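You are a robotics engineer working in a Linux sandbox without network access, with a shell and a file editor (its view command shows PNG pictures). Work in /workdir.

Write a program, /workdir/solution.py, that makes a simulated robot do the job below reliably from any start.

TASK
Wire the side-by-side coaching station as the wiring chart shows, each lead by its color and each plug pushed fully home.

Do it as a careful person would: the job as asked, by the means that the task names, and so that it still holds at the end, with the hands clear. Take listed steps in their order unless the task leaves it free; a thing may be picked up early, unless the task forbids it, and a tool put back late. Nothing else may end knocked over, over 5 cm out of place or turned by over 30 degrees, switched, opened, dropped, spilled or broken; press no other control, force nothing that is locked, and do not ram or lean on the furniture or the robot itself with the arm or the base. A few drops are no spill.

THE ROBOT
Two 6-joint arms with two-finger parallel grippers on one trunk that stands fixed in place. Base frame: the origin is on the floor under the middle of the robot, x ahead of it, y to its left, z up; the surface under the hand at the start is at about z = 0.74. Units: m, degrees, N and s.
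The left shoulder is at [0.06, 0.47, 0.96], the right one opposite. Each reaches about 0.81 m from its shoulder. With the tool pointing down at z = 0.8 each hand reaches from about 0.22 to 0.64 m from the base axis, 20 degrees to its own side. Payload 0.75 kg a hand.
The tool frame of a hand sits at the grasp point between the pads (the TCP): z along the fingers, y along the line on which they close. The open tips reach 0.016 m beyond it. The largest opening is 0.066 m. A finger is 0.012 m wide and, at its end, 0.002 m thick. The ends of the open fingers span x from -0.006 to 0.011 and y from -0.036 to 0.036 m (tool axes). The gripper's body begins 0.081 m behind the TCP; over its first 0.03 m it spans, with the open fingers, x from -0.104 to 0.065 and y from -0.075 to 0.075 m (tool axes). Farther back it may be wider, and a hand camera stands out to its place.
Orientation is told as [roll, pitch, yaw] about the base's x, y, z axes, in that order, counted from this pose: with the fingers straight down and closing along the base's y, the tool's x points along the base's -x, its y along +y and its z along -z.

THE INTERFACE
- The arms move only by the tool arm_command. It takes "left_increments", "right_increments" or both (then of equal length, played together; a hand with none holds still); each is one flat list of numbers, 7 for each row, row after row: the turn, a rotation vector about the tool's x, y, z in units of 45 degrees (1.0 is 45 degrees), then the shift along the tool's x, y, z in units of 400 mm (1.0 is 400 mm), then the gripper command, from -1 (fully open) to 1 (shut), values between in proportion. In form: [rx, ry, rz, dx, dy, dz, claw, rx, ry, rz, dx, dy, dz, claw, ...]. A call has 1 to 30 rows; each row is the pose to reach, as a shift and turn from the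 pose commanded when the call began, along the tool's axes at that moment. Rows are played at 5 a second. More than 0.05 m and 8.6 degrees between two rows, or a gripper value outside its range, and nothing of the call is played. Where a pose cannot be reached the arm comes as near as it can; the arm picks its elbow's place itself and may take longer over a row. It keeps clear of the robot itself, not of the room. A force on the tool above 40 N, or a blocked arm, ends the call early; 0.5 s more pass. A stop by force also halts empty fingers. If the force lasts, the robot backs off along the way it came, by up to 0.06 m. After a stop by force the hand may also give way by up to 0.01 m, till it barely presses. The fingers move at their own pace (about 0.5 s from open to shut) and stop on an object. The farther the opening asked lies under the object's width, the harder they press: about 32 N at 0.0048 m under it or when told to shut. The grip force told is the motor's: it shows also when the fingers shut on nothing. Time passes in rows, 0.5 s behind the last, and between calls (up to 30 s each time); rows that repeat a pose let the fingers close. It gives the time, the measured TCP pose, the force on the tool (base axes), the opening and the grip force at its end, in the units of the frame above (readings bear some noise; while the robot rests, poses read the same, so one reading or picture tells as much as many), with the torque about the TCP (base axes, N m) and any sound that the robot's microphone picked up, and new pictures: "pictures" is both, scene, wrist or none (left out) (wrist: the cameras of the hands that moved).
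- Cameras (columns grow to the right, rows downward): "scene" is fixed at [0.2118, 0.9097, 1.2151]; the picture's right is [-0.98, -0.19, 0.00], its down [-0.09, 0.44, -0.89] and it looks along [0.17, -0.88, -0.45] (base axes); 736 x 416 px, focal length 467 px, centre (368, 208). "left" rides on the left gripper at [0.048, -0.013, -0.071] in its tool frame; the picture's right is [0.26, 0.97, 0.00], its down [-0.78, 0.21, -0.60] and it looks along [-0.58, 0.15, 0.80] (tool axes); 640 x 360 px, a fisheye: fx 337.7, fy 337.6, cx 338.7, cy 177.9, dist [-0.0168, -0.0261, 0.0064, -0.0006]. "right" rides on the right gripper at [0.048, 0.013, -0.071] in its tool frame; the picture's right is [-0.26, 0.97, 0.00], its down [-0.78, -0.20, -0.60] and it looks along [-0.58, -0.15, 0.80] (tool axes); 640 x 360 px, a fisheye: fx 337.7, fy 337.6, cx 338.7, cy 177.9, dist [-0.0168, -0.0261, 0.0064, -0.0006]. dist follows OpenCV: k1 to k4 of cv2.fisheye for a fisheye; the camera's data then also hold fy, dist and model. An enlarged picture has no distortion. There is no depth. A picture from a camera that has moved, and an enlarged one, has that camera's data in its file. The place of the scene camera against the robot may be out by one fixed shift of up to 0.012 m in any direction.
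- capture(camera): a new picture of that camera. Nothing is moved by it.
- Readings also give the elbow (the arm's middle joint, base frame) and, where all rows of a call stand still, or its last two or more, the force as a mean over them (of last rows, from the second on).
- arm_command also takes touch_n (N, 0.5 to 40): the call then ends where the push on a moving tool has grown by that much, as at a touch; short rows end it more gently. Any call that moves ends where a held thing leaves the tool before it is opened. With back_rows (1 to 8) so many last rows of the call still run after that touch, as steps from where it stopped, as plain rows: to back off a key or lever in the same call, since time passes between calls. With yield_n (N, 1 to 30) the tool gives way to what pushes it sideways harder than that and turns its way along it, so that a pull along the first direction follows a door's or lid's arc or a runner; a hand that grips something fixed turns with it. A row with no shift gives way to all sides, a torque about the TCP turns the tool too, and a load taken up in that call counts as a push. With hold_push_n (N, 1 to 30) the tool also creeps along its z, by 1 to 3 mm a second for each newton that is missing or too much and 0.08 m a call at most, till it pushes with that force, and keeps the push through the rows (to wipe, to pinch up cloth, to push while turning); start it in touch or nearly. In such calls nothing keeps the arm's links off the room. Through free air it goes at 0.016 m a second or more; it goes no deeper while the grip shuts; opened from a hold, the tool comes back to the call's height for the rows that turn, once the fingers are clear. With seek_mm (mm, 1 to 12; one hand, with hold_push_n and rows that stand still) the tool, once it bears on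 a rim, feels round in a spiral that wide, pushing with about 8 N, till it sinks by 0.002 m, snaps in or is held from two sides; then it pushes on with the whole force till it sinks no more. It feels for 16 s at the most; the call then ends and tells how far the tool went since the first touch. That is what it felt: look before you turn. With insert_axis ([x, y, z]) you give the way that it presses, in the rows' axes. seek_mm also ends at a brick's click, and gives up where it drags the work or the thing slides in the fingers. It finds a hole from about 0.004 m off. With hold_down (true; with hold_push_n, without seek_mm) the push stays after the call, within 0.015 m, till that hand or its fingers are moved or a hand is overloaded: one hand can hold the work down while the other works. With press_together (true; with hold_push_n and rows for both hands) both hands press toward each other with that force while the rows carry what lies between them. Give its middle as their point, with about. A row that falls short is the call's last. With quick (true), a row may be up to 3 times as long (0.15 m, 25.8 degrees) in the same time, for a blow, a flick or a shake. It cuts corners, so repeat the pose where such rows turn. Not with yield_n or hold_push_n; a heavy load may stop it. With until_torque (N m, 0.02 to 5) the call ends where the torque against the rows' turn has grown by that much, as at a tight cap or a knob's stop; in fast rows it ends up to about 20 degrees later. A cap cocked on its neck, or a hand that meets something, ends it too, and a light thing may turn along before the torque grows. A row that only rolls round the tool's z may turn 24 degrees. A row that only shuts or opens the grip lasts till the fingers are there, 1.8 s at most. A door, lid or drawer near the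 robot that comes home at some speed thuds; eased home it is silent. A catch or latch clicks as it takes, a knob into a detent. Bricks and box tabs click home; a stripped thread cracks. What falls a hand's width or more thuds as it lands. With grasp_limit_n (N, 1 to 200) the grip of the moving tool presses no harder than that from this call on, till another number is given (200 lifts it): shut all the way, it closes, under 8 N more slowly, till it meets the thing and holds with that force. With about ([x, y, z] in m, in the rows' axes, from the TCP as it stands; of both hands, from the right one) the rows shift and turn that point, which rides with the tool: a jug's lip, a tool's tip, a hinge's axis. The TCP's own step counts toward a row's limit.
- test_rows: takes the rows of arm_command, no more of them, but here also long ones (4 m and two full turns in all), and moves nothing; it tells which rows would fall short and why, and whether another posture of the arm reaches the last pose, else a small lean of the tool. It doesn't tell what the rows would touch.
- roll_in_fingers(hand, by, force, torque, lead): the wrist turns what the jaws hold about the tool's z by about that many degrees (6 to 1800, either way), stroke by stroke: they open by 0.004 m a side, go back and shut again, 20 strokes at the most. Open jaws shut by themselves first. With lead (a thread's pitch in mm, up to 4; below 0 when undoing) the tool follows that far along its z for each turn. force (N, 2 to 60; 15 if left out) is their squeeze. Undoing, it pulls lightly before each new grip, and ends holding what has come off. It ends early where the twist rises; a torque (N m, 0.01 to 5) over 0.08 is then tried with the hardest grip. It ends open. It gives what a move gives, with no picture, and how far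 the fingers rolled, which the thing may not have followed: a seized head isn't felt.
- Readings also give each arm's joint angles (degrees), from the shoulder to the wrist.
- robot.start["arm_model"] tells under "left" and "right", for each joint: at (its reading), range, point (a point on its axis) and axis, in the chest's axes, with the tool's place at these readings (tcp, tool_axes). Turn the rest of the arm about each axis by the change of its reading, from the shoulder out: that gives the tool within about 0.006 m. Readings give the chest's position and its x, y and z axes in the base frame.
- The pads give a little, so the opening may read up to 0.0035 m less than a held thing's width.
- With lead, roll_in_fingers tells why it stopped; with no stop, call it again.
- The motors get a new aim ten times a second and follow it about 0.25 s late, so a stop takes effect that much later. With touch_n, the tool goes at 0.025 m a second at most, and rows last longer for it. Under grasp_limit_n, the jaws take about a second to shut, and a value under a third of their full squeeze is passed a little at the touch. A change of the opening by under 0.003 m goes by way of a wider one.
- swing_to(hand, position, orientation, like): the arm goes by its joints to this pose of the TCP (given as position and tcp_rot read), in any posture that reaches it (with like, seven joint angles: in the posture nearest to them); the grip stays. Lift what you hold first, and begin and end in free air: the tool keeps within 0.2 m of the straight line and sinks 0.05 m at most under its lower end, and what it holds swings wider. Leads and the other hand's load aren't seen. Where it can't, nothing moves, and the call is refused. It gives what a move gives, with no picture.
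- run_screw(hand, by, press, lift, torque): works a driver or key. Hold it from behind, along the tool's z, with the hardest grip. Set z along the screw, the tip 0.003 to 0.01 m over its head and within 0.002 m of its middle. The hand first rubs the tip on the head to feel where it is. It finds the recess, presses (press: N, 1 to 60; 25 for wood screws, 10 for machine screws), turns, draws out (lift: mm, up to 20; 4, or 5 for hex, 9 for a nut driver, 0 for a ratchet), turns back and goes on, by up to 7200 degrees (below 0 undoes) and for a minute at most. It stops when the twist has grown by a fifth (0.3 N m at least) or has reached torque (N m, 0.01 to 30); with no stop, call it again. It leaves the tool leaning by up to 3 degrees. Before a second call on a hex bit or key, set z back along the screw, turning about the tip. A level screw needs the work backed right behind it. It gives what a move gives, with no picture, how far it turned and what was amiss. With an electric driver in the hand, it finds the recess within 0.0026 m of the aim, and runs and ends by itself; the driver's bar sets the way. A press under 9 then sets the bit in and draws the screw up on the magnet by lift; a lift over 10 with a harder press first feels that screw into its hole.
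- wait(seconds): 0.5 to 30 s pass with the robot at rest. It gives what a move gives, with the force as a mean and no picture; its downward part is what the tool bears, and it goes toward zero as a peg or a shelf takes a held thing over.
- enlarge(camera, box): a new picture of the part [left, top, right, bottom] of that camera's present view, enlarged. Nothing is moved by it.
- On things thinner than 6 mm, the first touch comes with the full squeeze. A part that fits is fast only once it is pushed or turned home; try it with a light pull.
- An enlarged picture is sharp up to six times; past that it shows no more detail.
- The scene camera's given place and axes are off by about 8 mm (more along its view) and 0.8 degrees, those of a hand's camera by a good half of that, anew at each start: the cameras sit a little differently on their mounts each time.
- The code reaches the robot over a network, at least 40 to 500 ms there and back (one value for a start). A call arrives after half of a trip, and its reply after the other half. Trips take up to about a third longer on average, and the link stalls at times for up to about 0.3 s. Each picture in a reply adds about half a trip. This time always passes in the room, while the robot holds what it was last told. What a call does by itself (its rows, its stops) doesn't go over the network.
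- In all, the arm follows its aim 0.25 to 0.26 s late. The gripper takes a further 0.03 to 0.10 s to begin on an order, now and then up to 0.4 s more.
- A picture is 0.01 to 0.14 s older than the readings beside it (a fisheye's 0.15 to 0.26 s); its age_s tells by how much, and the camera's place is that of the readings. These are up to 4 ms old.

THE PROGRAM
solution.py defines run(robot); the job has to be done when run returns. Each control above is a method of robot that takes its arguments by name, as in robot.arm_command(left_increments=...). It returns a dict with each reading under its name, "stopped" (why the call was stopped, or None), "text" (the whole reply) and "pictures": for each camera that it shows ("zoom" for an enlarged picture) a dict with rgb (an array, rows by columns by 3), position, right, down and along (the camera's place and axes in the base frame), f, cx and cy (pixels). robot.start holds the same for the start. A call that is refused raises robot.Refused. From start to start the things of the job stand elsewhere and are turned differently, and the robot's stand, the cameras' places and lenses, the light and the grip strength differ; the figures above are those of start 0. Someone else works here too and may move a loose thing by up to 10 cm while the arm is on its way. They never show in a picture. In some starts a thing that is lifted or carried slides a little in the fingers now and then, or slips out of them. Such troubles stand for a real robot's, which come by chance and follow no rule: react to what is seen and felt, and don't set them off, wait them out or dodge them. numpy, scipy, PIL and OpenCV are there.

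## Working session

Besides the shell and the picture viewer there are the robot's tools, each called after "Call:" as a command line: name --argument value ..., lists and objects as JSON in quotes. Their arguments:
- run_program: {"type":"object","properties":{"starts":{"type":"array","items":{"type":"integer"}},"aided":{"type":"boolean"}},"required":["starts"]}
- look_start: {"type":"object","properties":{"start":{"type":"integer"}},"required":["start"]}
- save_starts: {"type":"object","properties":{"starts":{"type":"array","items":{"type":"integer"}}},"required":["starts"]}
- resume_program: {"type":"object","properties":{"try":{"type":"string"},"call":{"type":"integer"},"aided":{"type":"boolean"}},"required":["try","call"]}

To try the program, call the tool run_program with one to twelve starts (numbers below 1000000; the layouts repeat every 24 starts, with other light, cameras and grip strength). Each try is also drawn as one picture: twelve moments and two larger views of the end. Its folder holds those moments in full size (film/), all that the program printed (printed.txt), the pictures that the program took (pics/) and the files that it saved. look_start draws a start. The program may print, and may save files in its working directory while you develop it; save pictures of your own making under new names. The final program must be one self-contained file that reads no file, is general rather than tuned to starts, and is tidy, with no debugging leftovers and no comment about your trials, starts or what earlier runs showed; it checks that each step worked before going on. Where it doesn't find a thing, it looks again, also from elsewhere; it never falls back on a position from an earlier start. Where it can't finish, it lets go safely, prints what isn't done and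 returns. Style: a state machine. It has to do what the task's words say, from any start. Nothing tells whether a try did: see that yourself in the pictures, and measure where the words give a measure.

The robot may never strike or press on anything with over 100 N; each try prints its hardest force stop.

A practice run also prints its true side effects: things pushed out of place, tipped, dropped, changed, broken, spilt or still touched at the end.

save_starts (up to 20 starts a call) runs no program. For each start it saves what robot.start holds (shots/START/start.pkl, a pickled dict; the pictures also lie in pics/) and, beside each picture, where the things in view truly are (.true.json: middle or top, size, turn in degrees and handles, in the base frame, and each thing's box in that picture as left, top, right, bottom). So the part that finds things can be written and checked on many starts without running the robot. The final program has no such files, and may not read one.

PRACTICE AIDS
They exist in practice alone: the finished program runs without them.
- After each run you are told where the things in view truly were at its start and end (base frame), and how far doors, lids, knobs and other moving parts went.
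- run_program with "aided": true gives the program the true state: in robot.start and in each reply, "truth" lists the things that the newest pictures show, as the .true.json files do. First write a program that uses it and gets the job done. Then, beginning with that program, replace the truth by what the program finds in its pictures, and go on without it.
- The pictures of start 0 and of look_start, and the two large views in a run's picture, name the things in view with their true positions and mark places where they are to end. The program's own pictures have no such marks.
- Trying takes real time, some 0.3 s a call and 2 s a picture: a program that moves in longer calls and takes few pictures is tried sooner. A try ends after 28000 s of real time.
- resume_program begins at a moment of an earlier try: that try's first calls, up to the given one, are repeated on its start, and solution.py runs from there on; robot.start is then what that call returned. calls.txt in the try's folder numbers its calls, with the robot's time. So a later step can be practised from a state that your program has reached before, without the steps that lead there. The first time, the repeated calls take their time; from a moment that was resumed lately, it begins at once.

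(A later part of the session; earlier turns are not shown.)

```bash
cd /workdir; ls; ls src dev runs; wc -l src/*.py; cat dev/build.sh; cat dev/stop.py
```

```text
dev
pics
runs
shots
solution.py
src
start0
v
dev:
W.pkl
an1.py
an2.py
an3.py
base0.py
build.sh
cal.pkl
cal2.pkl
det.py
ed.py
exp1.py
exp2.py
exp3.py
exp4.py
fing.py
fing2.py
fx.txt
ins.py
kin0.py
lg.sh
lib.py
mont.py
ortho.py
ortho2.py
ortho3.py
pdim.py
plugs.pkl
scene.py
sfm.py
sfm0.pkl
sfm17.pkl
sfmb0.pkl
sfmb17.pkl
sfmc0.pkl
show.py
stat.py
stations.pkl
stop.py
survey.py
t1.py
t2.py
t3.py
t4.py
t5.py
t6.py
t7.py
util.py

runs:
002_start1
004_start0
005_start0
005_start17
005_start21
006_start0
006_start17
006_start21
006_start6
006_start8
006_start9
007_start0
007_start17
007_start9
008_start0
009_start19
009_start23
009_start5
010_start10
010_start21
010_start5

src:
00_head.py
05_dev.py
10_models.py
20_view.py
30_station.py
35_chart.py
40_plugs.py
50_kin.py
60_arm.py
70_plan.py
80_job.py
   91 src/00_head.py
   44 src/05_dev.py
  109 src/10_models.py
  240 src/20_view.py
   88 src/30_station.py
   41 src/35_chart.py
  115 src/40_plugs.py
  119 src/50_kin.py
  225 src/60_arm.py
  193 src/70_plan.py
  383 src/80_job.py
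 1648 total
#!/bin/bash
# usage: build.sh [extra files]   -> solution.py ; lib.py for offline use
cd /workdir; cat src/[0-9]*.py > dev/lib.py; cat dev/lib.py "$@" > solution.py
DEV_STOP="approach"
DEV_REAL=600
```

```bash
cd /workdir; cat src/00_head.py src/05_dev.py src/10_models.py src/20_view.py
```

```text
"""Wires the side-by-side coaching station.

Lengths are in mm and angles in radians. The station's frame has its origin on the table under the
devices' common front face: x points into the sockets, y to the left and z up.
"""
from collections import Counter
from dataclasses import dataclass, replace
from functools import cached_property, lru_cache
from itertools import product

import cv2
import numpy as np
from scipy import ndimage
from scipy.spatial.transform import Rotation

DEG = np.pi / 180
X, Y, Z = np.eye(3)


# ---------------------------------------------------------------- geometry

def unit(v):
    return v / np.maximum(np.linalg.norm(v, axis=-1, keepdims=True), 1e-12)


def turn(rotvec):
    return Rotation.from_rotvec(rotvec).as_matrix()


def rotvec(matrix):
    return Rotation.from_matrix(matrix).as_rotvec()


def wrap(angle):
    return (angle + np.pi) % (2 * np.pi) - np.pi


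def grid(xs, ys, zs):
    return np.array(list(product(xs, ys, zs)), float)


class Pose:
    """A rigid transform: pose(points) maps points, a @ b chains two."""

    def __init__(self, R=np.eye(3), p=(0, 0, 0)):
        self.R, self.p = np.array(R, float), np.array(p, float)

    def __call__(self, points):
        return np.asarray(points) @ self.R.T + self.p

    def __matmul__(self, other):
        return Pose(self.R @ other.R, self(other.p))

    @property
    def inv(self):
        return Pose(self.R.T, -self.p @ self.R)

    @property
    def heading(self):
        return np.arctan2(self.R[1, 0], self.R[0, 0])

    def shifted(self, shift):
        return Pose(self.R, self.p + shift)

    def moved(self, step):
        """This pose after a step (turn, shift) along its own axes."""
        return self @ Pose(turn(step[:3]), step[3:])

    def step_to(self, other):
        return np.r_[rotvec(self.R.T @ other.R), (other.p - self.p) @ self.R]


def spread(turns, shifts):
    """Standard deviations of a step, from degrees and millimetres."""
    return np.r_[np.broadcast_to(turns, 3) * DEG, np.broadcast_to(shifts, 3)]


def rounded_box(low, high, radius=0.0):
    """Points whose convex hull is a box with rounded edges."""
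    low, high = np.array(low, float), np.array(high, float)
    signs = grid(*[(-1, 1)] * 3)[:, None]
    bulge = unit(grid(*[(0, 0.45, 1)] * 3)[1:]) if radius else np.zeros((1, 3))
    return ((low + high) / 2 + signs * ((high - low) / 2 - radius + radius * bulge)).reshape(-1, 3)


def lathe(*rings):
    """Points on rings (x, radius) round the x axis."""
    a = np.linspace(0, 2 * np.pi, 36, endpoint=False)
    return np.vstack([np.c_[np.full_like(a, x), r * np.cos(a), r * np.sin(a)] for x, r in rings])


#DEV{
import pickle as _pickle, time as _time, os as _os
np.set_printoptions(precision=2, suppress=True, linewidth=250)
_state = {"t": 0, "n": 0, "calls": 0}
def note(*a):
    line = "%6.1f " % _state["t"] + " ".join(str(np.round(x, 2)) if isinstance(x, (float, np.floating)) else str(x) for x in a)
    if _os.environ.get("NOTE"): print(line)
    elif "runs/" in _os.getcwd(): open("log.txt", "a").write(line + "\n")
def trace(arm, options):
    r = arm.reply; _state["t"] = r["t"]; _state["calls"] += 1
    extra = [l for l in r["text"].split("\n") if not l.startswith(("left_", "right_", "left joints", "right joints", "chest", "t:", "stops so far"))]
    with open("trace.pkl", "ab") as f: _pickle.dump((arm.name, r["t"], arm.linkage.inverse(arm.aim, arm.q)[0], arm.q, arm.force, options, r["stopped"], arm.pose.R, arm.pose.p), f)
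    note("  #%d" % _state["calls"], arm.name[0], arm.pose.p.round(1), "F", arm.force, "gap", arm.gap, options or "", " | ".join(extra)[:400])
def keep(arm, view, picture):
    _state["n"] += 1; _state["calls"] += 1; view.number = _state["n"]
    told = camera_pose(picture) @ arm.told_mount.inv
    note("  #%d view" % _state["calls"], _state["n"], arm.name[0], "f", view.f, "drift", told.p - arm.reading.p)
    _views.append((arm.name, view, arm.pose, arm.gap, arm.q))
    flush(3)
_views = []
def flush(left=0):
    while len(_views) > left:
        name, v, tool, gap, q = _views.pop(0)
        _pickle.dump(dict(name=name, png=cv2.imencode(".png", v.rgb)[1], hidden=cv2.imencode(".png", v.hidden)[1], f=v.f, cx=v.centre[0], cy=v.centre[1],
                          pose=(v.pose.R, v.pose.p), tool=(tool.R, tool.p), gap=gap, q=q, marks=getattr(v, "marks", [])), open("view%03d.pkl" % v.number, "wb"))
def mark(views, colour, pose):
    for v in views: v.marks = getattr(v, "marks", []) + [(colour, pose.R, pose.p)]
DEV_LIMIT = 1000
DEV_STOP = None
DEV_REAL = 2400
import threading as _threading
def _watchdog(t0=_time.time()):
    while _time.time() - t0 < DEV_REAL: _threading.Event().wait(5)
    note("WATCHDOG"); _os._exit(3)
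if "runs/" in _os.getcwd(): _threading.Thread(target=_watchdog, daemon=True).start()
def truth_note(tag, arm, pose, colour):
    truth = arm.reply.get("truth")
    note("pose", tag, pose.p, rotvec(pose.R) / DEG)
    if truth:
        things = [t for t in (truth["things"] if isinstance(truth, dict) else truth) if t["name"] == colour + " plug"]
        mid = pose(((SHAPES[colour].tip[0] - 36) / 2, 0, 0))
        for t in sorted(things, key=lambda t: np.linalg.norm(arm.calibration.base(1000 * np.array(t["centre"])) - mid))[:1]:
            note("TRUTH", tag, t["centre"], "err", arm.calibration.base(1000 * np.array(t["centre"])) - mid, "yaw", t.get("yaw"), "tilt", t.get("tilt"), t.get("foot_top_z"))
#DEV}
# ---------------------------------------------------------------- what the things look like

@dataclass
class Part:
    """A convex piece of one colour."""
    colour: str
    points: np.ndarray

    def at(self, pose):
        return Part(self.colour, pose(self.points))


@dataclass(frozen=True)
class Socket:
    name: str
    y: float
    width: float
    height: float
    face: float = 0.25  # brightness of the face round it, as a share of its rim's

    @property
    def centre(self):
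        return np.array([0.0, self.y, SOCKET_HEIGHT])


@dataclass
class Shape:
    """A plug: its body lies behind x = 0, with the boot behind that, and its metal tip ahead."""
    width: float
    height: float
    tip: tuple  # length, width, height
    round: bool = False

    def fits(self, socket):
        return 0 < socket.width - self.tip[1] < 2 and 0 < socket.height - self.tip[2] < 2

    def parts(self, colour):
        length, radius = self.tip[0], self.width / 2
        boot = lathe((-BODY_LENGTH, 4.0), (-BODY_LENGTH - BOOT_LENGTH, 2.7))
        if self.round:
            pin = self.tip[1] / 2
            body = lathe((-BODY_LENGTH, radius - 0.5), (1 - BODY_LENGTH, radius), (0, radius))
            tip = lathe((0, pin), *[(length - pin + pin * np.sin(a), pin * np.cos(a)) for a in (0, 0.6, 1.3)])
        else:
            body = rounded_box((-BODY_LENGTH, -radius, -self.height / 2), (0, radius, self.height / 2), 1.7)
            face = grid((0,), (-0.5, 0.5), (-0.5, 0.5)) * self.tip
            tip = np.vstack([face, face + (length - 1.5) * X, face - np.sign(face) * 0.8 * Z + length * X])
        return [Part(colour, body), Part(colour, boot), Part("metal", tip)]


class Cord(Shape):
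    """A short piece of cable, which is found and gripped like a plug's body."""

    def parts(self, colour):
        return [Part(colour, lathe((-BODY_LENGTH, self.width / 2), (0, self.width / 2)))]


def device(colour, right, left, depth, desk=0.0):
    """A box on the table; `desk` is the height of a sloping top at its back."""
    points = rounded_box((0.2, right, 0), (depth, left, DEVICE_HEIGHT), 4.8)
    if desk:
        sides = (right + 1, left - 1)
        points = np.vstack([points, grid((1.2,), sides, (60,)), grid((depth - 1,), sides, (desk,))])
    return Part(colour, points)


TABLE_HEIGHT = 740.0
DEVICE_HEIGHT = 58.5
SOCKET_HEIGHT = 28.2
DEVICES = [device("green", 333.3, 398.7, 85), device("yellow", 238.3, 303.8, 85), device("black", 43.6, 208.4, 80),
           device("black", -134, 16, 120.4, 89.5), device("red", -254, -164, 80), device("white", -406.7, -281.3, 80.5)]
SOCKETS = [
    Socket("trainee amplifier LINE", 366, 4.5, 4.5),
    Socket("coach amplifier LINE", 271, 4.5, 4.5),
    Socket("splitter TRAINEE", 186, 4.5, 4.5),
    Socket("splitter COACH", 146, 4.5, 4.5),
    Socket("splitter RECORD", 106, 4.5, 4.5),
    Socket("splitter PHONE", 66, 13.1, 9.2),
    Socket("console AUDIO", -24, 13.1, 9.2),
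    Socket("console NET", -94, 13.1, 9.2),
    Socket("recorder INPUT", -188, 4.5, 4.5),
    Socket("recorder USB", -230, 13.4, 5.8),
    Socket("hub USB", -304, 13.4, 5.8, 1.0),
    Socket("hub VOICE", -344, 13.1, 9.2, 1.0),
    Socket("hub DATA", -384, 13.1, 9.2, 1.0),
]

BODY_LENGTH = 26.0
BOOT_LENGTH = 10.0
JACK = Shape(12, 12, (14, 3.5, 3.5), round=True)
MODULAR = Shape(15, 13, (13, 11.7, 8))
USB = Shape(16, 10, (9, 12, 4.5))
CORD = Cord(4, 4, (0, 0, 0), round=True)
CORD_LENGTH = 400.0
SHAPES = {"green": JACK, "yellow": JACK, "red": JACK, "black": MODULAR, "blue": MODULAR, "white": USB}

# One finger of the shut hand, in the tool's axes.
FINGER = np.vstack([grid((-1.5, 8.5), (0, 1.5), (16,)), grid((-21.7, 20.3), (5.7, 26.2), (-40,))])
KNUCKLE = np.vstack([grid((-15, 17), (3.9, 19), (-22,)), grid((-20, 32), (5.2, 30), (-35,)), grid((-26, 35), (6.7, 34), (-50,))])
CARRIAGE = grid((-20, 20), (6, 38), (-52, -75))
# The rest of the hand: its rail, the camera behind, the box ahead and the wrist.
HAND = [grid((-22, 30), (-58, 58), (-74, -102)), grid((43, 67), (-27, 27), (-64, -90)),
        grid((-104, -45), (-23, 23), (-100, -150)), grid((-30, 30), (-35, 35), (-100, -230))]


def fingers(gap, *pieces):
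    return [Part("black", (piece + gap / 2 * Y) * (1, side, 1)) for piece in pieces for side in (-1, 1)]


# ---------------------------------------------------------------- pictures

# The mix of red, green and blue that is high on each colour once the table is made grey.
COLOUR_MIX = {"green": (-1, 1, 0), "red": (1, -1, 0), "yellow": (0.3, 0.5, -0.8), "blue": (-0.6, 0, 0.6),
              "black": (-0.4, -0.4, 0), "white": (0, 0.3, 0.7), "metal": (0, 0.4, 0.6)}


def ramp(value, low, high):
    return np.clip((value - low) / (high - low), 0, 1)


def sample(image, uv, outside=0.0):
    """The image's values at pixel places of any array shape."""
    flat = np.asarray(uv, np.float32).reshape(-1, 2) - 0.5
    rows = np.resize(flat, (len(flat) // 1024 + 1, 1024, 2))
    values = cv2.remap(image, rows, None, cv2.INTER_LINEAR, borderValue=(outside,) * 4)
    return values.reshape(-1, *image.shape[2:])[:len(flat)].reshape(uv.shape[:-1] + image.shape[2:])


def colour_map(image, colour):
    """How much (0 to 1) each pixel of an image, in which the table reads 1, is of that colour."""
    r, g, b = np.moveaxis(np.log(image + 0.05), -1, 0)
    if colour == "green":
        return ramp(g - r, 0.2, 0.5) * ramp(g - b, -0.15, 0.05)
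    if colour == "red":
        return ramp(r - g, 0.3, 0.6)
    if colour == "yellow":
        return ramp(g - b, 0.4, 0.8) * ramp(abs(r - g - 0.1), 0.45, 0.3)
    if colour == "blue":
        return ramp(b - r, 0.6, 1.0) * ramp(b - g, 0.1, 0.3)
    plain = ramp(abs(r - g + 0.05), 0.45, 0.25)
    if colour == "black":
        return ramp(r, -0.35, -0.75) * plain
    return ramp(b, 0.15, 0.4) * ramp(g, -0.1, 0.1) * plain


class View:
    """An undistorted picture with its camera's pose. `hidden` marks the robot in it, `built` the devices."""

    def __init__(self, picture, pose):
        self.rgb, self.pose, self.f = picture["rgb"], pose, picture["f"]
        self.centre = np.array([picture["cx"], picture["cy"]])
        self.hidden = self.built = np.zeros(self.rgb.shape[:2], np.uint8)
        self.maps = {}

    @cached_property
    def bare(self):
        """The pixels that may show the bare table."""
        r, g, b = np.moveaxis(cv2.blur(self.rgb, (3, 3)) + np.float32(1), -1, 0)
        return (r > 1.05 * g) & (r < 1.45 * g) & (b > 0.5 * g) & (b < 0.92 * g) & (g > 60) & (self.hidden | self.built == 0)

    @cached_property
    def image(self):
        """The picture divided by the table's colour."""
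        table = np.median(self.rgb[self.bare][::7], axis=0) if self.bare.sum() > 3000 else (165, 140, 100)
        return self.rgb / np.float32(table)

    @cached_property
    def even(self):
        """The image with the light on the table evened out."""
        light = self.image[..., 0]
        table = np.float32(self.bare & (light > 0.55) & (abs(self.image[..., 2] - light) < 0.15 * light))
        total, count = (cv2.stackBlur(layer, (121, 121)) + 0.01 for layer in (light * table, table))
        return cv2.GaussianBlur(self.image, (0, 0), 0.7) * (count / total)[..., None]

    @cached_property
    def edges(self):
        """The crisp edges, as vectors at twice the angle of their normals."""
        shade = cv2.GaussianBlur(np.log(self.image + 0.15), (0, 0), 1.2)
        dx, dy = cv2.Sobel(shade, -1, 1, 0) / 8, cv2.Sobel(shade, -1, 0, 1) / 8
        doubled = np.dstack([np.sum(dx * dx - dy * dy, axis=2), np.sum(2 * dx * dy, axis=2)])
        strength = np.linalg.norm(doubled, axis=2) ** 0.5
        crisp = np.maximum(strength - cv2.GaussianBlur(strength, (0, 0), 2.5) - 0.3 * np.median(strength), 0)
        return unit(doubled) * (crisp / (crisp + 0.012))[..., None]

    def likeness(self, colour):
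        if colour not in self.maps:
            self.maps[colour] = np.float32(colour_map(self.even, colour))
        return self.maps[colour]

    def project(self, points):
        local = self.pose.inv(points)
        return local[..., :2] / np.maximum(local[..., 2:], 1.0) * self.f + self.centre

    def pixels_per_mm(self, points):
        return self.f / np.maximum(self.pose.inv(points)[..., 2], 1.0)

    def shows(self, points):
        return sample(self.hidden, self.project(points), 255) == 0

    def hull(self, points):
        """Indices of the points that form the convex outline, and their pixel places."""
        uv = self.project(points)
        order = cv2.convexHull(uv.astype(np.float32), returnPoints=False).ravel()
        return order, uv[order]

    def cover(self, parts, margin):
        """A mask of what the parts cover, and `margin` mm round it."""
        mask = np.zeros_like(self.hidden)
        for part in parts:
            if self.pose.inv(part.points)[:, 2].max() > 1.0:
                corners = np.int32(np.clip(self.hull(part.points)[1], -30000, 30000))
                width = 2 * margin * self.pixels_per_mm(part.points).min()
                cv2.fillConvexPoly(mask, corners, 255)
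                cv2.polylines(mask, [corners], True, 255, int(np.clip(width, 1, 200)))
        return mask

    def on_level(self, uv, height):
        """The points at this height above the table that show at these pixels."""
        rays = np.c_[(uv - self.centre) / self.f, np.ones(len(uv))] @ self.pose.R.T
        return self.pose.p + rays * (height - self.pose.p[2]) / np.minimum(rays[:, 2:], -1e-3)

    def outline(self, parts, spacing):
        """For each part, its visible outline: points, and outward normals in the picture."""
        hulls = [self.hull(part.points) for part in parts]
        sides = [unit(np.roll(uv, -1, axis=0) - uv)[:, ::-1] * (1, -1) for _, uv in hulls]
        for i, (part, (order, _)) in enumerate(zip(parts, hulls)):
            corners = part.points[np.r_[order, order[0]]]
            if self.pose.inv(corners)[:, 2].min() < 5.0:
                continue
            scale = self.pixels_per_mm(corners.mean(axis=0))
            run = np.r_[0, np.cumsum(np.linalg.norm(np.diff(self.project(corners), axis=0), axis=1))]
            marks = np.arange(0.5 * spacing * scale, run[-1], spacing * scale)
            points = np.stack([np.interp(marks, run, corners[:, k]) for k in range(3)], axis=1)
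            normals = sides[i][np.searchsorted(run, marks) - 1]
            keep = self.shows(points)
            for j, (_, uv) in enumerate(hulls):
                if j != i:
                    beyond = self.project(points) @ sides[j].T - np.sum(uv * sides[j], axis=1)
                    keep &= beyond.max(axis=1) > 0.3 * scale
            if keep.any():
                yield part.colour, points[keep], normals[keep]

    def planes(self, uv, normals):
        """The planes through the camera that show as lines through uv with these normals."""
        tilt = -np.sum((uv - self.centre) * normals, axis=1) / self.f
        across = unit(np.c_[normals, tilt]) @ self.pose.R.T
        return np.c_[across, across @ self.pose.p]

    def edge_clues(self, parts, spacing, reach):
        """Rows (point, plane, weight): each outline point lies in the plane of the edge found by it."""
        clues = [np.zeros((0, 8))]
        for colour, points, normals in self.outline(parts, spacing):
            span = max(reach * self.pixels_per_mm(points).mean(), 2.5)
            step = max(0.5, span / 20)
            offsets = np.arange(-np.ceil(span / step) - 4, np.ceil(span / step) + 5) * step
            uv = self.project(points)
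            lines = uv[:, None] + offsets[:, None] * normals[:, None]
            beside = normals[:, None, ::-1] * (1, -1)
            strips = np.mean([sample(self.image, lines + k * beside) for k in (-2, -1, 0, 1, 2)], axis=0)
            slope = -ndimage.gaussian_filter1d(strips @ COLOUR_MIX[colour], 1.5, axis=1, order=1)
            if colour == "metal":
                slope = abs(slope)
            slope *= 1 - ndimage.maximum_filter1d(sample(self.hidden, lines, 255), 9, axis=1) / 255
            slope /= strips.mean(axis=(1, 2))[:, None] + 0.2
            crest = (slope >= np.roll(slope, 1, 1)) & (slope > np.roll(slope, -1, 1)) & (abs(offsets) <= span)
            score = np.sqrt(np.maximum(slope, 0)) * crest * np.exp(-0.7 * (offsets / span) ** 2)
            rows, best = np.arange(len(uv)), np.clip(score.argmax(axis=1), 1, len(offsets) - 2)
            before, peak, after = (slope[rows, best + k] for k in (-1, 0, 1))
            found = offsets[best] + step * 0.5 * (after - before) / np.maximum(2 * peak - before - after, 1e-6)
            weight = ramp(peak, 0.005, 0.025) * crest[rows, best]
            found = np.where(weight > 0, found, 0)
            clues.append(np.c_[points, self.planes(uv + found[:, None] * normals, normals), weight])
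        return np.vstack(clues)


def misfit(clues):
    return np.sum(clues[:, :3] * clues[:, 3:6], axis=1) - clues[:, 6]


def solve_pose(clues, pose, prior, sigma, noise):
    """Moves a thing, whose points the clues give at `pose`, onto their planes: (pose, covariance)."""
    local, across = pose.inv(clues[:, :3]), clues[:, 3:6]
    for loose in (4, 2, 1, 1, 1):
        miss = np.sum(pose(local) * across, axis=1) - clues[:, 6]
        weight = clues[:, 7] / (1 + (miss / (2 * noise * loose)) ** 2) ** 2 / (3 * noise) ** 2
        slopes = np.c_[np.cross(local, across @ pose.R), across @ pose.R]
        covariance = np.linalg.inv(slopes.T * weight @ slopes + np.diag(sigma ** -2))
        pose = pose.moved(covariance @ (pose.step_to(prior) / sigma ** 2 - slopes.T @ (weight * miss)))
    return pose, covariance


class Match:
    """Scores steps from a pose: each part's colour inside its outline and not outside, and edges along it."""

    def __init__(self, view, parts, pose, depths, spacing):
        self.view, self.pose, self.colours = view, pose, []
        points, normals = [np.zeros((0, 3))], [np.zeros((0, 2))]
        for colour, rim, across in view.outline([part.at(pose) for part in parts], spacing):
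            points.append(rim)
            normals.append(across)
            if colour != "metal":
                out = view.planes(view.project(rim), across)[:, :3]
                inner, outer = (pose.inv(np.vstack([rim + side * d * out for d in depths])) for side in (-1, 1))
                self.colours.append((view.likeness(colour), inner, outer))
        u, v = np.vstack(normals).T
        self.rim, self.doubled, self.layers = pose.inv(np.vstack(points)), np.c_[u * u - v * v, 2 * u * v], len(depths)
        blur = int(np.clip(0.6 * depths[0] * view.pixels_per_mm(pose.p), 1, 8))
        if blur not in view.maps:
            view.maps[blur] = cv2.GaussianBlur(view.edges * (view.hidden == 0)[..., None], (0, 0), blur) * (blur + 0.5)
        self.edges = view.maps[blur]

    def scores(self, steps):
        turns = np.swapaxes(turn(steps[:, :3]), 1, 2)

        def pixels(points):
            return self.view.project(self.pose(points @ turns + steps[:, None, 3:]))

        total = np.sum(np.minimum(np.sum(sample(self.edges, pixels(self.rim)) * self.doubled, axis=2), 1), axis=1)
        for likeness, *pair in self.colours:
            inner, outer = map(pixels, pair)
            seen = sample(self.view.hidden, inner, 255) | sample(self.view.hidden, outer, 255) == 0
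            total += np.sum((sample(likeness, inner) - sample(likeness, outer)) * seen, axis=1) / self.layers
        return total / (2 * max(len(self.rim), 12))

    def search(self, sigma, tries, shrinks=(0.4, 0.3, 0.2, 0.12, 0.07, 0.04), leash=0.0):
        """The best pose that a narrowing random search finds, and its score. A step of one sigma costs `leash`."""
        def rated(steps):
            return self.scores(steps) - leash * np.linalg.norm(steps / (sigma + 1e-9), axis=1)

        random = np.random.default_rng(0)
        steps = random.normal(size=(tries, 6)) * sigma
        for shrink in shrinks:
            best = steps[np.argsort(-rated(steps))[:10]]
            near = np.repeat(best, max(tries // 80, 6), axis=0)
            steps = np.vstack([best, near + random.normal(size=near.shape) * sigma * shrink])
        scores = rated(steps)
        return self.pose.moved(steps[scores.argmax()]), scores.max()


def fit_pose(views, parts, pose, prior, sigma, reaches, spacing):
    """Fits a thing's outline to the edges in the views: (pose, covariance, share of outline found)."""
    for reach in reaches:
        placed = [part.at(pose) for part in parts]
        clues = np.vstack([view.edge_clues(placed, spacing, reach) for view in views])
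        pose, covariance = solve_pose(clues, pose, prior, sigma, reach / 6)
    found = np.sum(np.minimum(2 * clues[:, 7], 1) * (abs(misfit(clues)) < reach / 2))
    return pose, covariance, found / max(len(clues), 10)
```

```bash
cd /workdir; cat src/30_station.py src/35_chart.py src/40_plugs.py
```

```text
# ---------------------------------------------------------------- finding the station

def socket_pattern(socket, step):
    """A socket seen from the front: dark hole, grey bevel, pale rim, thin dark line, face."""
    half = np.array([socket.width, socket.height]) / 2
    y, z = np.meshgrid(*(np.arange(-n, n + 1) * step for n in np.ceil((half + 4.5) / step)))
    if socket.width == socket.height:
        out = np.hypot(y, z) - half[0]
    else:
        out = np.maximum(abs(y) - half[0], abs(z) - half[1])
    shades = np.interp(out, (-0.2, 0.2, 0.6, 1.0, 2.7, 3.05, 3.4), (0.1, 0.65, 0.65, 1, 1, socket.face / 2, socket.face))
    return cv2.GaussianBlur(shades.astype(np.float32), (0, 0), 1.0)


def peak_of(scores):
    """The highest score and its place, in cells (column, row) from the middle."""
    inner = scores[1:-1, 1:-1]
    row, column = np.add(np.unravel_index(inner.argmax(), inner.shape), 1)
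    trios = np.array([scores[row, column - 1:column + 2], scores[row - 1:row + 2, column]])
    fine = 0.5 * (trios[:, 2] - trios[:, 0]) / np.maximum(2 * trios[:, 1] - trios[:, 0] - trios[:, 2], 1e-6)
    return scores[row, column], (column, row) + np.clip(fine, -1, 1) - (np.array(scores.shape[::-1]) - 1) / 2


def correlation(patch, seen, pattern):
    """The normalised correlation of the pattern with the seen part of the patch, at each shift."""
    def total(image, weights):
        return cv2.matchTemplate(image * seen, weights, cv2.TM_CCORR)

    count = total(1, pattern ** 0) + 1e-3
    patch_mean, pattern_mean = total(patch, pattern ** 0) / count, total(1, pattern) / count
    patch_spread = total(patch ** 2, pattern ** 0) / count - patch_mean ** 2
    pattern_spread = total(1, pattern ** 2) / count - pattern_mean ** 2
    shared = total(patch, pattern) / count - patch_mean * pattern_mean
    return shared / np.sqrt(abs(patch_spread * pattern_spread) + 1e-7) * ramp(count / pattern.size, 0.3, 0.5)


def find_socket(view, socket, reach):
    """Where on the front face the view shows this socket, or None if it is not seen empty."""
    step = 0.2
    pattern = socket_pattern(socket, step)
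    cells = np.array(pattern.shape[::-1]) // 2 + int(reach / step) + 2
    y, z = np.meshgrid(*(np.arange(-n, n + 1) * step for n in cells))
    uv = view.project(socket.centre + y[..., None] * Y + z[..., None] * Z)
    seen = np.float32(sample(view.hidden, uv, 255) == 0)
    score, (dy, dz) = peak_of(correlation(sample(view.image, uv).min(axis=2), seen, pattern))
    return socket.centre + step * (dy * Y + dz * Z) if score > 0.8 else None


def socket_clues(view, reach):
    clues = [np.zeros((0, 8))]
    for socket in SOCKETS:
        place = find_socket(view, socket, reach) if view.shows(socket.centre + grid((0,), (-3, 3), (-3, 3))).any() else None
        if place is not None:
            planes = view.planes(view.project([place, place]), np.eye(2))
            clues.append(np.c_[[socket.centre] * 2, planes, (40, 40)])
    return np.vstack(clues)


def locate_view(view, focus, sigma):
    """Corrects the view's pose, which is off by a step of about `sigma` at `focus`, against the devices.

    Returns the covariance of that step, or None if the devices were not found.
    """
    guess, frame, doubt = view.pose, Pose(p=focus), sigma[3:].max() + 150 * sigma[:3].max()
    if doubt > 3:
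        found = Match(view, [part.at(frame.inv) for part in DEVICES], frame, (3, 9), 12).search(sigma, 3000)[0]
        view.pose = frame @ found.inv @ guess
    for reach in (5, 3.5, 2, 1.2, 0.8) if doubt > 1.5 else (2, 1.2, 0.8):
        edges, sockets = view.edge_clues(DEVICES, 3, reach), socket_clues(view, 1.5 * reach)
        prior = view.pose @ guess.inv @ frame
        found, covariance = solve_pose(np.vstack([edges, sockets]), frame, prior, 2 * sigma, reach / 5)
        view.pose = frame @ found.inv @ view.pose
    matched = np.sum((edges[:, 7] > 0.3) & (abs(misfit(edges)) < 0.5))
    note("      located", matched, len(edges), np.sum(abs(misfit(sockets)) < 0.5), len(sockets))  #DEV
    if matched + 3 * np.sum(abs(misfit(sockets)) < 0.5) > max(0.35 * len(edges), 14):
        return covariance
    view.pose = guess
    return None


def find_station(picture):
    """The station's rough pose in the base frame, from a picture of the scene camera."""
    view = View(picture, camera_pose(picture))
    pose = Match(view, DEVICES, Pose(p=(520, 0, TABLE_HEIGHT)), (6, 20), 20).search(spread((0.3, 0.3, 7), (60, 60, 3)), 6000)[0]
    pose = Match(view, DEVICES, pose, (4, 10), 12).search(spread((0.5, 0.5, 2), (12, 20, 5)), 2000)[0]
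    return Pose(turn(pose.heading * Z), np.r_[pose.p[:2], TABLE_HEIGHT])


# ---------------------------------------------------------------- reading the chart

# The chart's frame: y to the left and z up its face. It draws the devices as blocks, with a wire under each used socket.
CHART_BLOCKS = [Part(colour, grid((0,), sides, (-60, 61))) for colour, sides in (
    ("green", (169, 210)), ("yellow", (119, 159)), ("black", (21, 111)), ("black", (-71, 13)), ("red", (-131, -79)))]
CHART_WIRES = np.array([(0, y, -68) for y in (190, 139, 96, 76, 55, 35, -10, -47, -95, -117, -155, -175, -196)], float)
BEHIND_DEVICES = Pose(turn(30 * DEG * Y), (262, 0, 177))


def find_chart(view, guess, sigma):
    """The chart's pose, or None if the view does not show it."""
    pose = Match(view, CHART_BLOCKS, guess, (4, 9), 14).search(sigma, 6000)[0]
    pose, score = Match(view, CHART_BLOCKS, pose, (2, 4), 7).search(spread(3, (15, 5, 6)), 2000)
    pose, _, found = fit_pose([view], CHART_BLOCKS, pose, pose, spread(4, 20), (4, 3, 2, 1.5), 4)
    note("chart", pose.p, rotvec(pose.R) / DEG, score, found)  #DEV
    return pose if found > 0.5 else None


def wire_colour(view, chart, place):
    """The colour of the wire drawn at this place, or None where the paper is blank."""
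    def across(points):
        return sample(view.image, view.project(chart(points)))

    paper = np.percentile(across(place + grid((0,), range(-14, 15), (-2, 0, 2))), 85, axis=0)
    profile = across(place + grid((0,), np.arange(-6, 6.5, 0.5), (-2, -1, 0, 1, 2))).reshape(-1, 5, 3).mean(axis=1) / paper
    inks = {"green": (0.25, 0.65, 0.4), "yellow": (1, 0.85, 0.25), "red": (0.9, 0.3, 0.3), "blue": (0.3, 0.5, 0.9),
            "black": (0.28, 0.28, 0.3), "white": (1, 1, 1)}
    colour = min(inks, key=lambda name: np.linalg.norm(profile[10:15].mean(axis=0) - inks[name]))
    note("   wire", colour, profile[10:15].mean(axis=0), profile[:12].mean(axis=1).min(), profile[13:].mean(axis=1).min())  #DEV
    outlined = max(half.mean(axis=1).min() for half in (profile[:12], profile[13:])) < 0.92
    return colour if outlined else None


def read_wiring(view, chart):
    """The colour for each wired socket, or None unless every wire has two ends at sockets that its plugs fit."""
    colours = [wire_colour(view, chart, place) for place in CHART_WIRES]
    wiring = {socket: colour for socket, colour in zip(SOCKETS, colours) if colour}
    sound = all(colours.count(colour) == 2 and SHAPES[colour].fits(socket) for socket, colour in wiring.items())
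    return wiring if sound and set(wiring.values()) == set(SHAPES) and view.shows(chart(CHART_WIRES)).all() else None


# ---------------------------------------------------------------- finding the plugs

@dataclass(eq=False)
class Plug:
    colour: str
    pose: Pose
    score: float = 1.0
    shape: Shape = None

    def __post_init__(self):
        self.shape = self.shape or SHAPES[self.colour]

    @property
    def parts(self):
        return self.shape.parts(self.colour)

    @property
    def middle(self):
        return self.pose(-BODY_LENGTH / 2 * X)

    @property
    def on_side(self):
        return abs(self.pose.R[2, 1]) > 0.7

    @property
    def across(self):
        return self.shape.height if self.on_side else self.shape.width

    @property
    def footprint(self):
        """The upright frame on the table under the plug."""
        return Pose(turn(self.pose.heading * Z), self.pose.p * (1, 1, 0))


def thick_spots(view, colour):
    """Places on the table where something of that colour is about as thick as a plug."""
    mask = np.uint8((view.likeness(colour) > 0.5) & (view.hidden | view.built == 0))
    depth = cv2.GaussianBlur(cv2.distanceTransform(mask, cv2.DIST_L2, 5), (0, 0), 1.0)
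    rows, columns = np.nonzero((depth == ndimage.maximum_filter(depth, 9)) & (depth > 2))
    places, spots = view.on_level(np.c_[columns, rows] + 0.5, 6.0), []
    radii = (depth[rows, columns] + 0.5) / view.pixels_per_mm(places)
    for i in np.argsort(abs(radii - 7)):
        apart = all(np.linalg.norm(places[i] - spot) > 12 for spot in spots)
        if 3.4 < radii[i] < 15 and apart and -310 < places[i, 0] < 110 and view.pixels_per_mm(places[i]) > 0.8:
            spots.append(places[i])
    return spots[:10]


def plug_at(view, colour, spot):
    """The plug that, lying at about this spot, fits the view best."""
    shape, parts, guesses = SHAPES[colour], SHAPES[colour].parts(colour), []
    ways = [(0, shape.height)] + [(np.pi / 2, shape.width)] * (shape.width > shape.height + 3)
    for heading, (roll, height) in product(np.arange(0, 360, 20) * DEG, ways):
        pose = Pose(turn(heading * Z), np.r_[spot[:2], height / 2]) @ Pose(turn(roll * X), BODY_LENGTH / 2 * X)
        level = np.kron(np.eye(2), abs(turn(roll * X)))
        found, score = Match(view, parts, pose, (2.0,), 4).search(level @ spread((0, 0, 6), (5, 2, 0)), 100, (0.4,))
        guesses.append((score, found, level))
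    plugs = []
    for _, pose, level in sorted(guesses, key=lambda guess: -guess[0])[:2 * len(ways) + 1]:
        found = Match(view, parts, pose, (0.8, 2), 2).search(level @ spread((0, 0, 4), (2.5, 1.2, 0)), 240, (0.5, 0.3, 0.15))
        plugs.append(Plug(colour, *found))
    return max(plugs, key=lambda plug: plug.score)


def find_plugs(view, colour):
    """The plugs of that colour that lie on the table in this view, the clearest first."""
    plugs = []
    for plug in sorted((plug_at(view, colour, spot) for spot in thick_spots(view, colour)), key=lambda p: -p.score):
        whole = view.shows(plug.pose(grid((-BODY_LENGTH - 6, 0), (0,), (0,)))).all()
        if whole and plug.score > 0.39 and all(np.linalg.norm(plug.middle - other.middle) > 12 for other in plugs):
            plugs.append(plug)
    return plugs


def refit(view, plug, sigma, pivot):
    """The plug fitted to the view, given that it is off by a step of about `sigma` at x = pivot."""
    about = Pose(p=pivot * X)
    parts, prior = [part.at(about.inv) for part in plug.parts], plug.pose @ about
    pose, score = Match(view, parts, prior, (0.8, 2), 2).search(sigma, 1200, leash=0.03)
    pose = fit_pose([view], parts, pose, prior, sigma, (1.5, 1.0, 0.6), 1)[0]
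    return replace(plug, pose=pose @ about.inv, score=score)


def seated_plug(view, socket, colour):
    """The plug as the view shows it in or just in front of this socket; its score is low if there is none."""
    plug = refit(view, Plug(colour, Pose(p=socket.centre - 2 * X)), spread((0.1, 1.5, 1), (5, 0.6, 0.6)), 0)
    mark([view], colour, plug.pose); note("seat", plug.score, plug.pose.p - socket.centre, socket.name)  #DEV
    return plug


def follow_cord(view, plug):
    """Places 5 mm apart along a plug's cable, taken to lie on the table, as far as the view shows it."""
    boot, place = view.on_level(view.project(plug.pose(np.outer((-BODY_LENGTH, -BODY_LENGTH - BOOT_LENGTH), X))), 2.0)
    heading, path, blind = np.arctan2(*(place - boot)[1::-1]), [place], 0
    bends, likeness = np.radians(np.arange(-40, 41, 4)), view.likeness(plug.colour) * (view.hidden == 0)
    while len(path) < CORD_LENGTH / 5 and blind < 6:
        ways = turn(np.outer(heading + bends, Z))
        lines = path[-1] + grid(range(2, 13), (-5, 0, 5), (0,)) @ np.swapaxes(ways, 1, 2)
        right, middle, left = np.moveaxis(sample(likeness, view.project(lines)).reshape(len(bends), -1, 3), 2, 0)
        scores = np.mean(middle - 0.7 * np.minimum(left, right) - 0.15 * (left + right), axis=1) - 0.2 * abs(bends)
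        blind = 0 if scores.max() > 0.25 else blind + 1
        heading += bends[scores.argmax()]
        path.append(path[-1] + 5 * ways[scores.argmax(), :, 0])
    return np.array(path[:len(path) - blind])


def cord_pieces(path, colour):
    """The straight pieces of a cable, heading toward the path's start, with their distances from it."""
    for i in range(3, len(path) - 3):
        chord = path[i - 3] - path[i + 3]
        if np.linalg.norm(chord) > 28.5:
            pose = Pose(turn(np.arctan2(chord[1], chord[0]) * Z), path[i] + unit(chord) * BODY_LENGTH / 2)
            yield 5.0 * i, Plug(colour, pose, shape=CORD)
```

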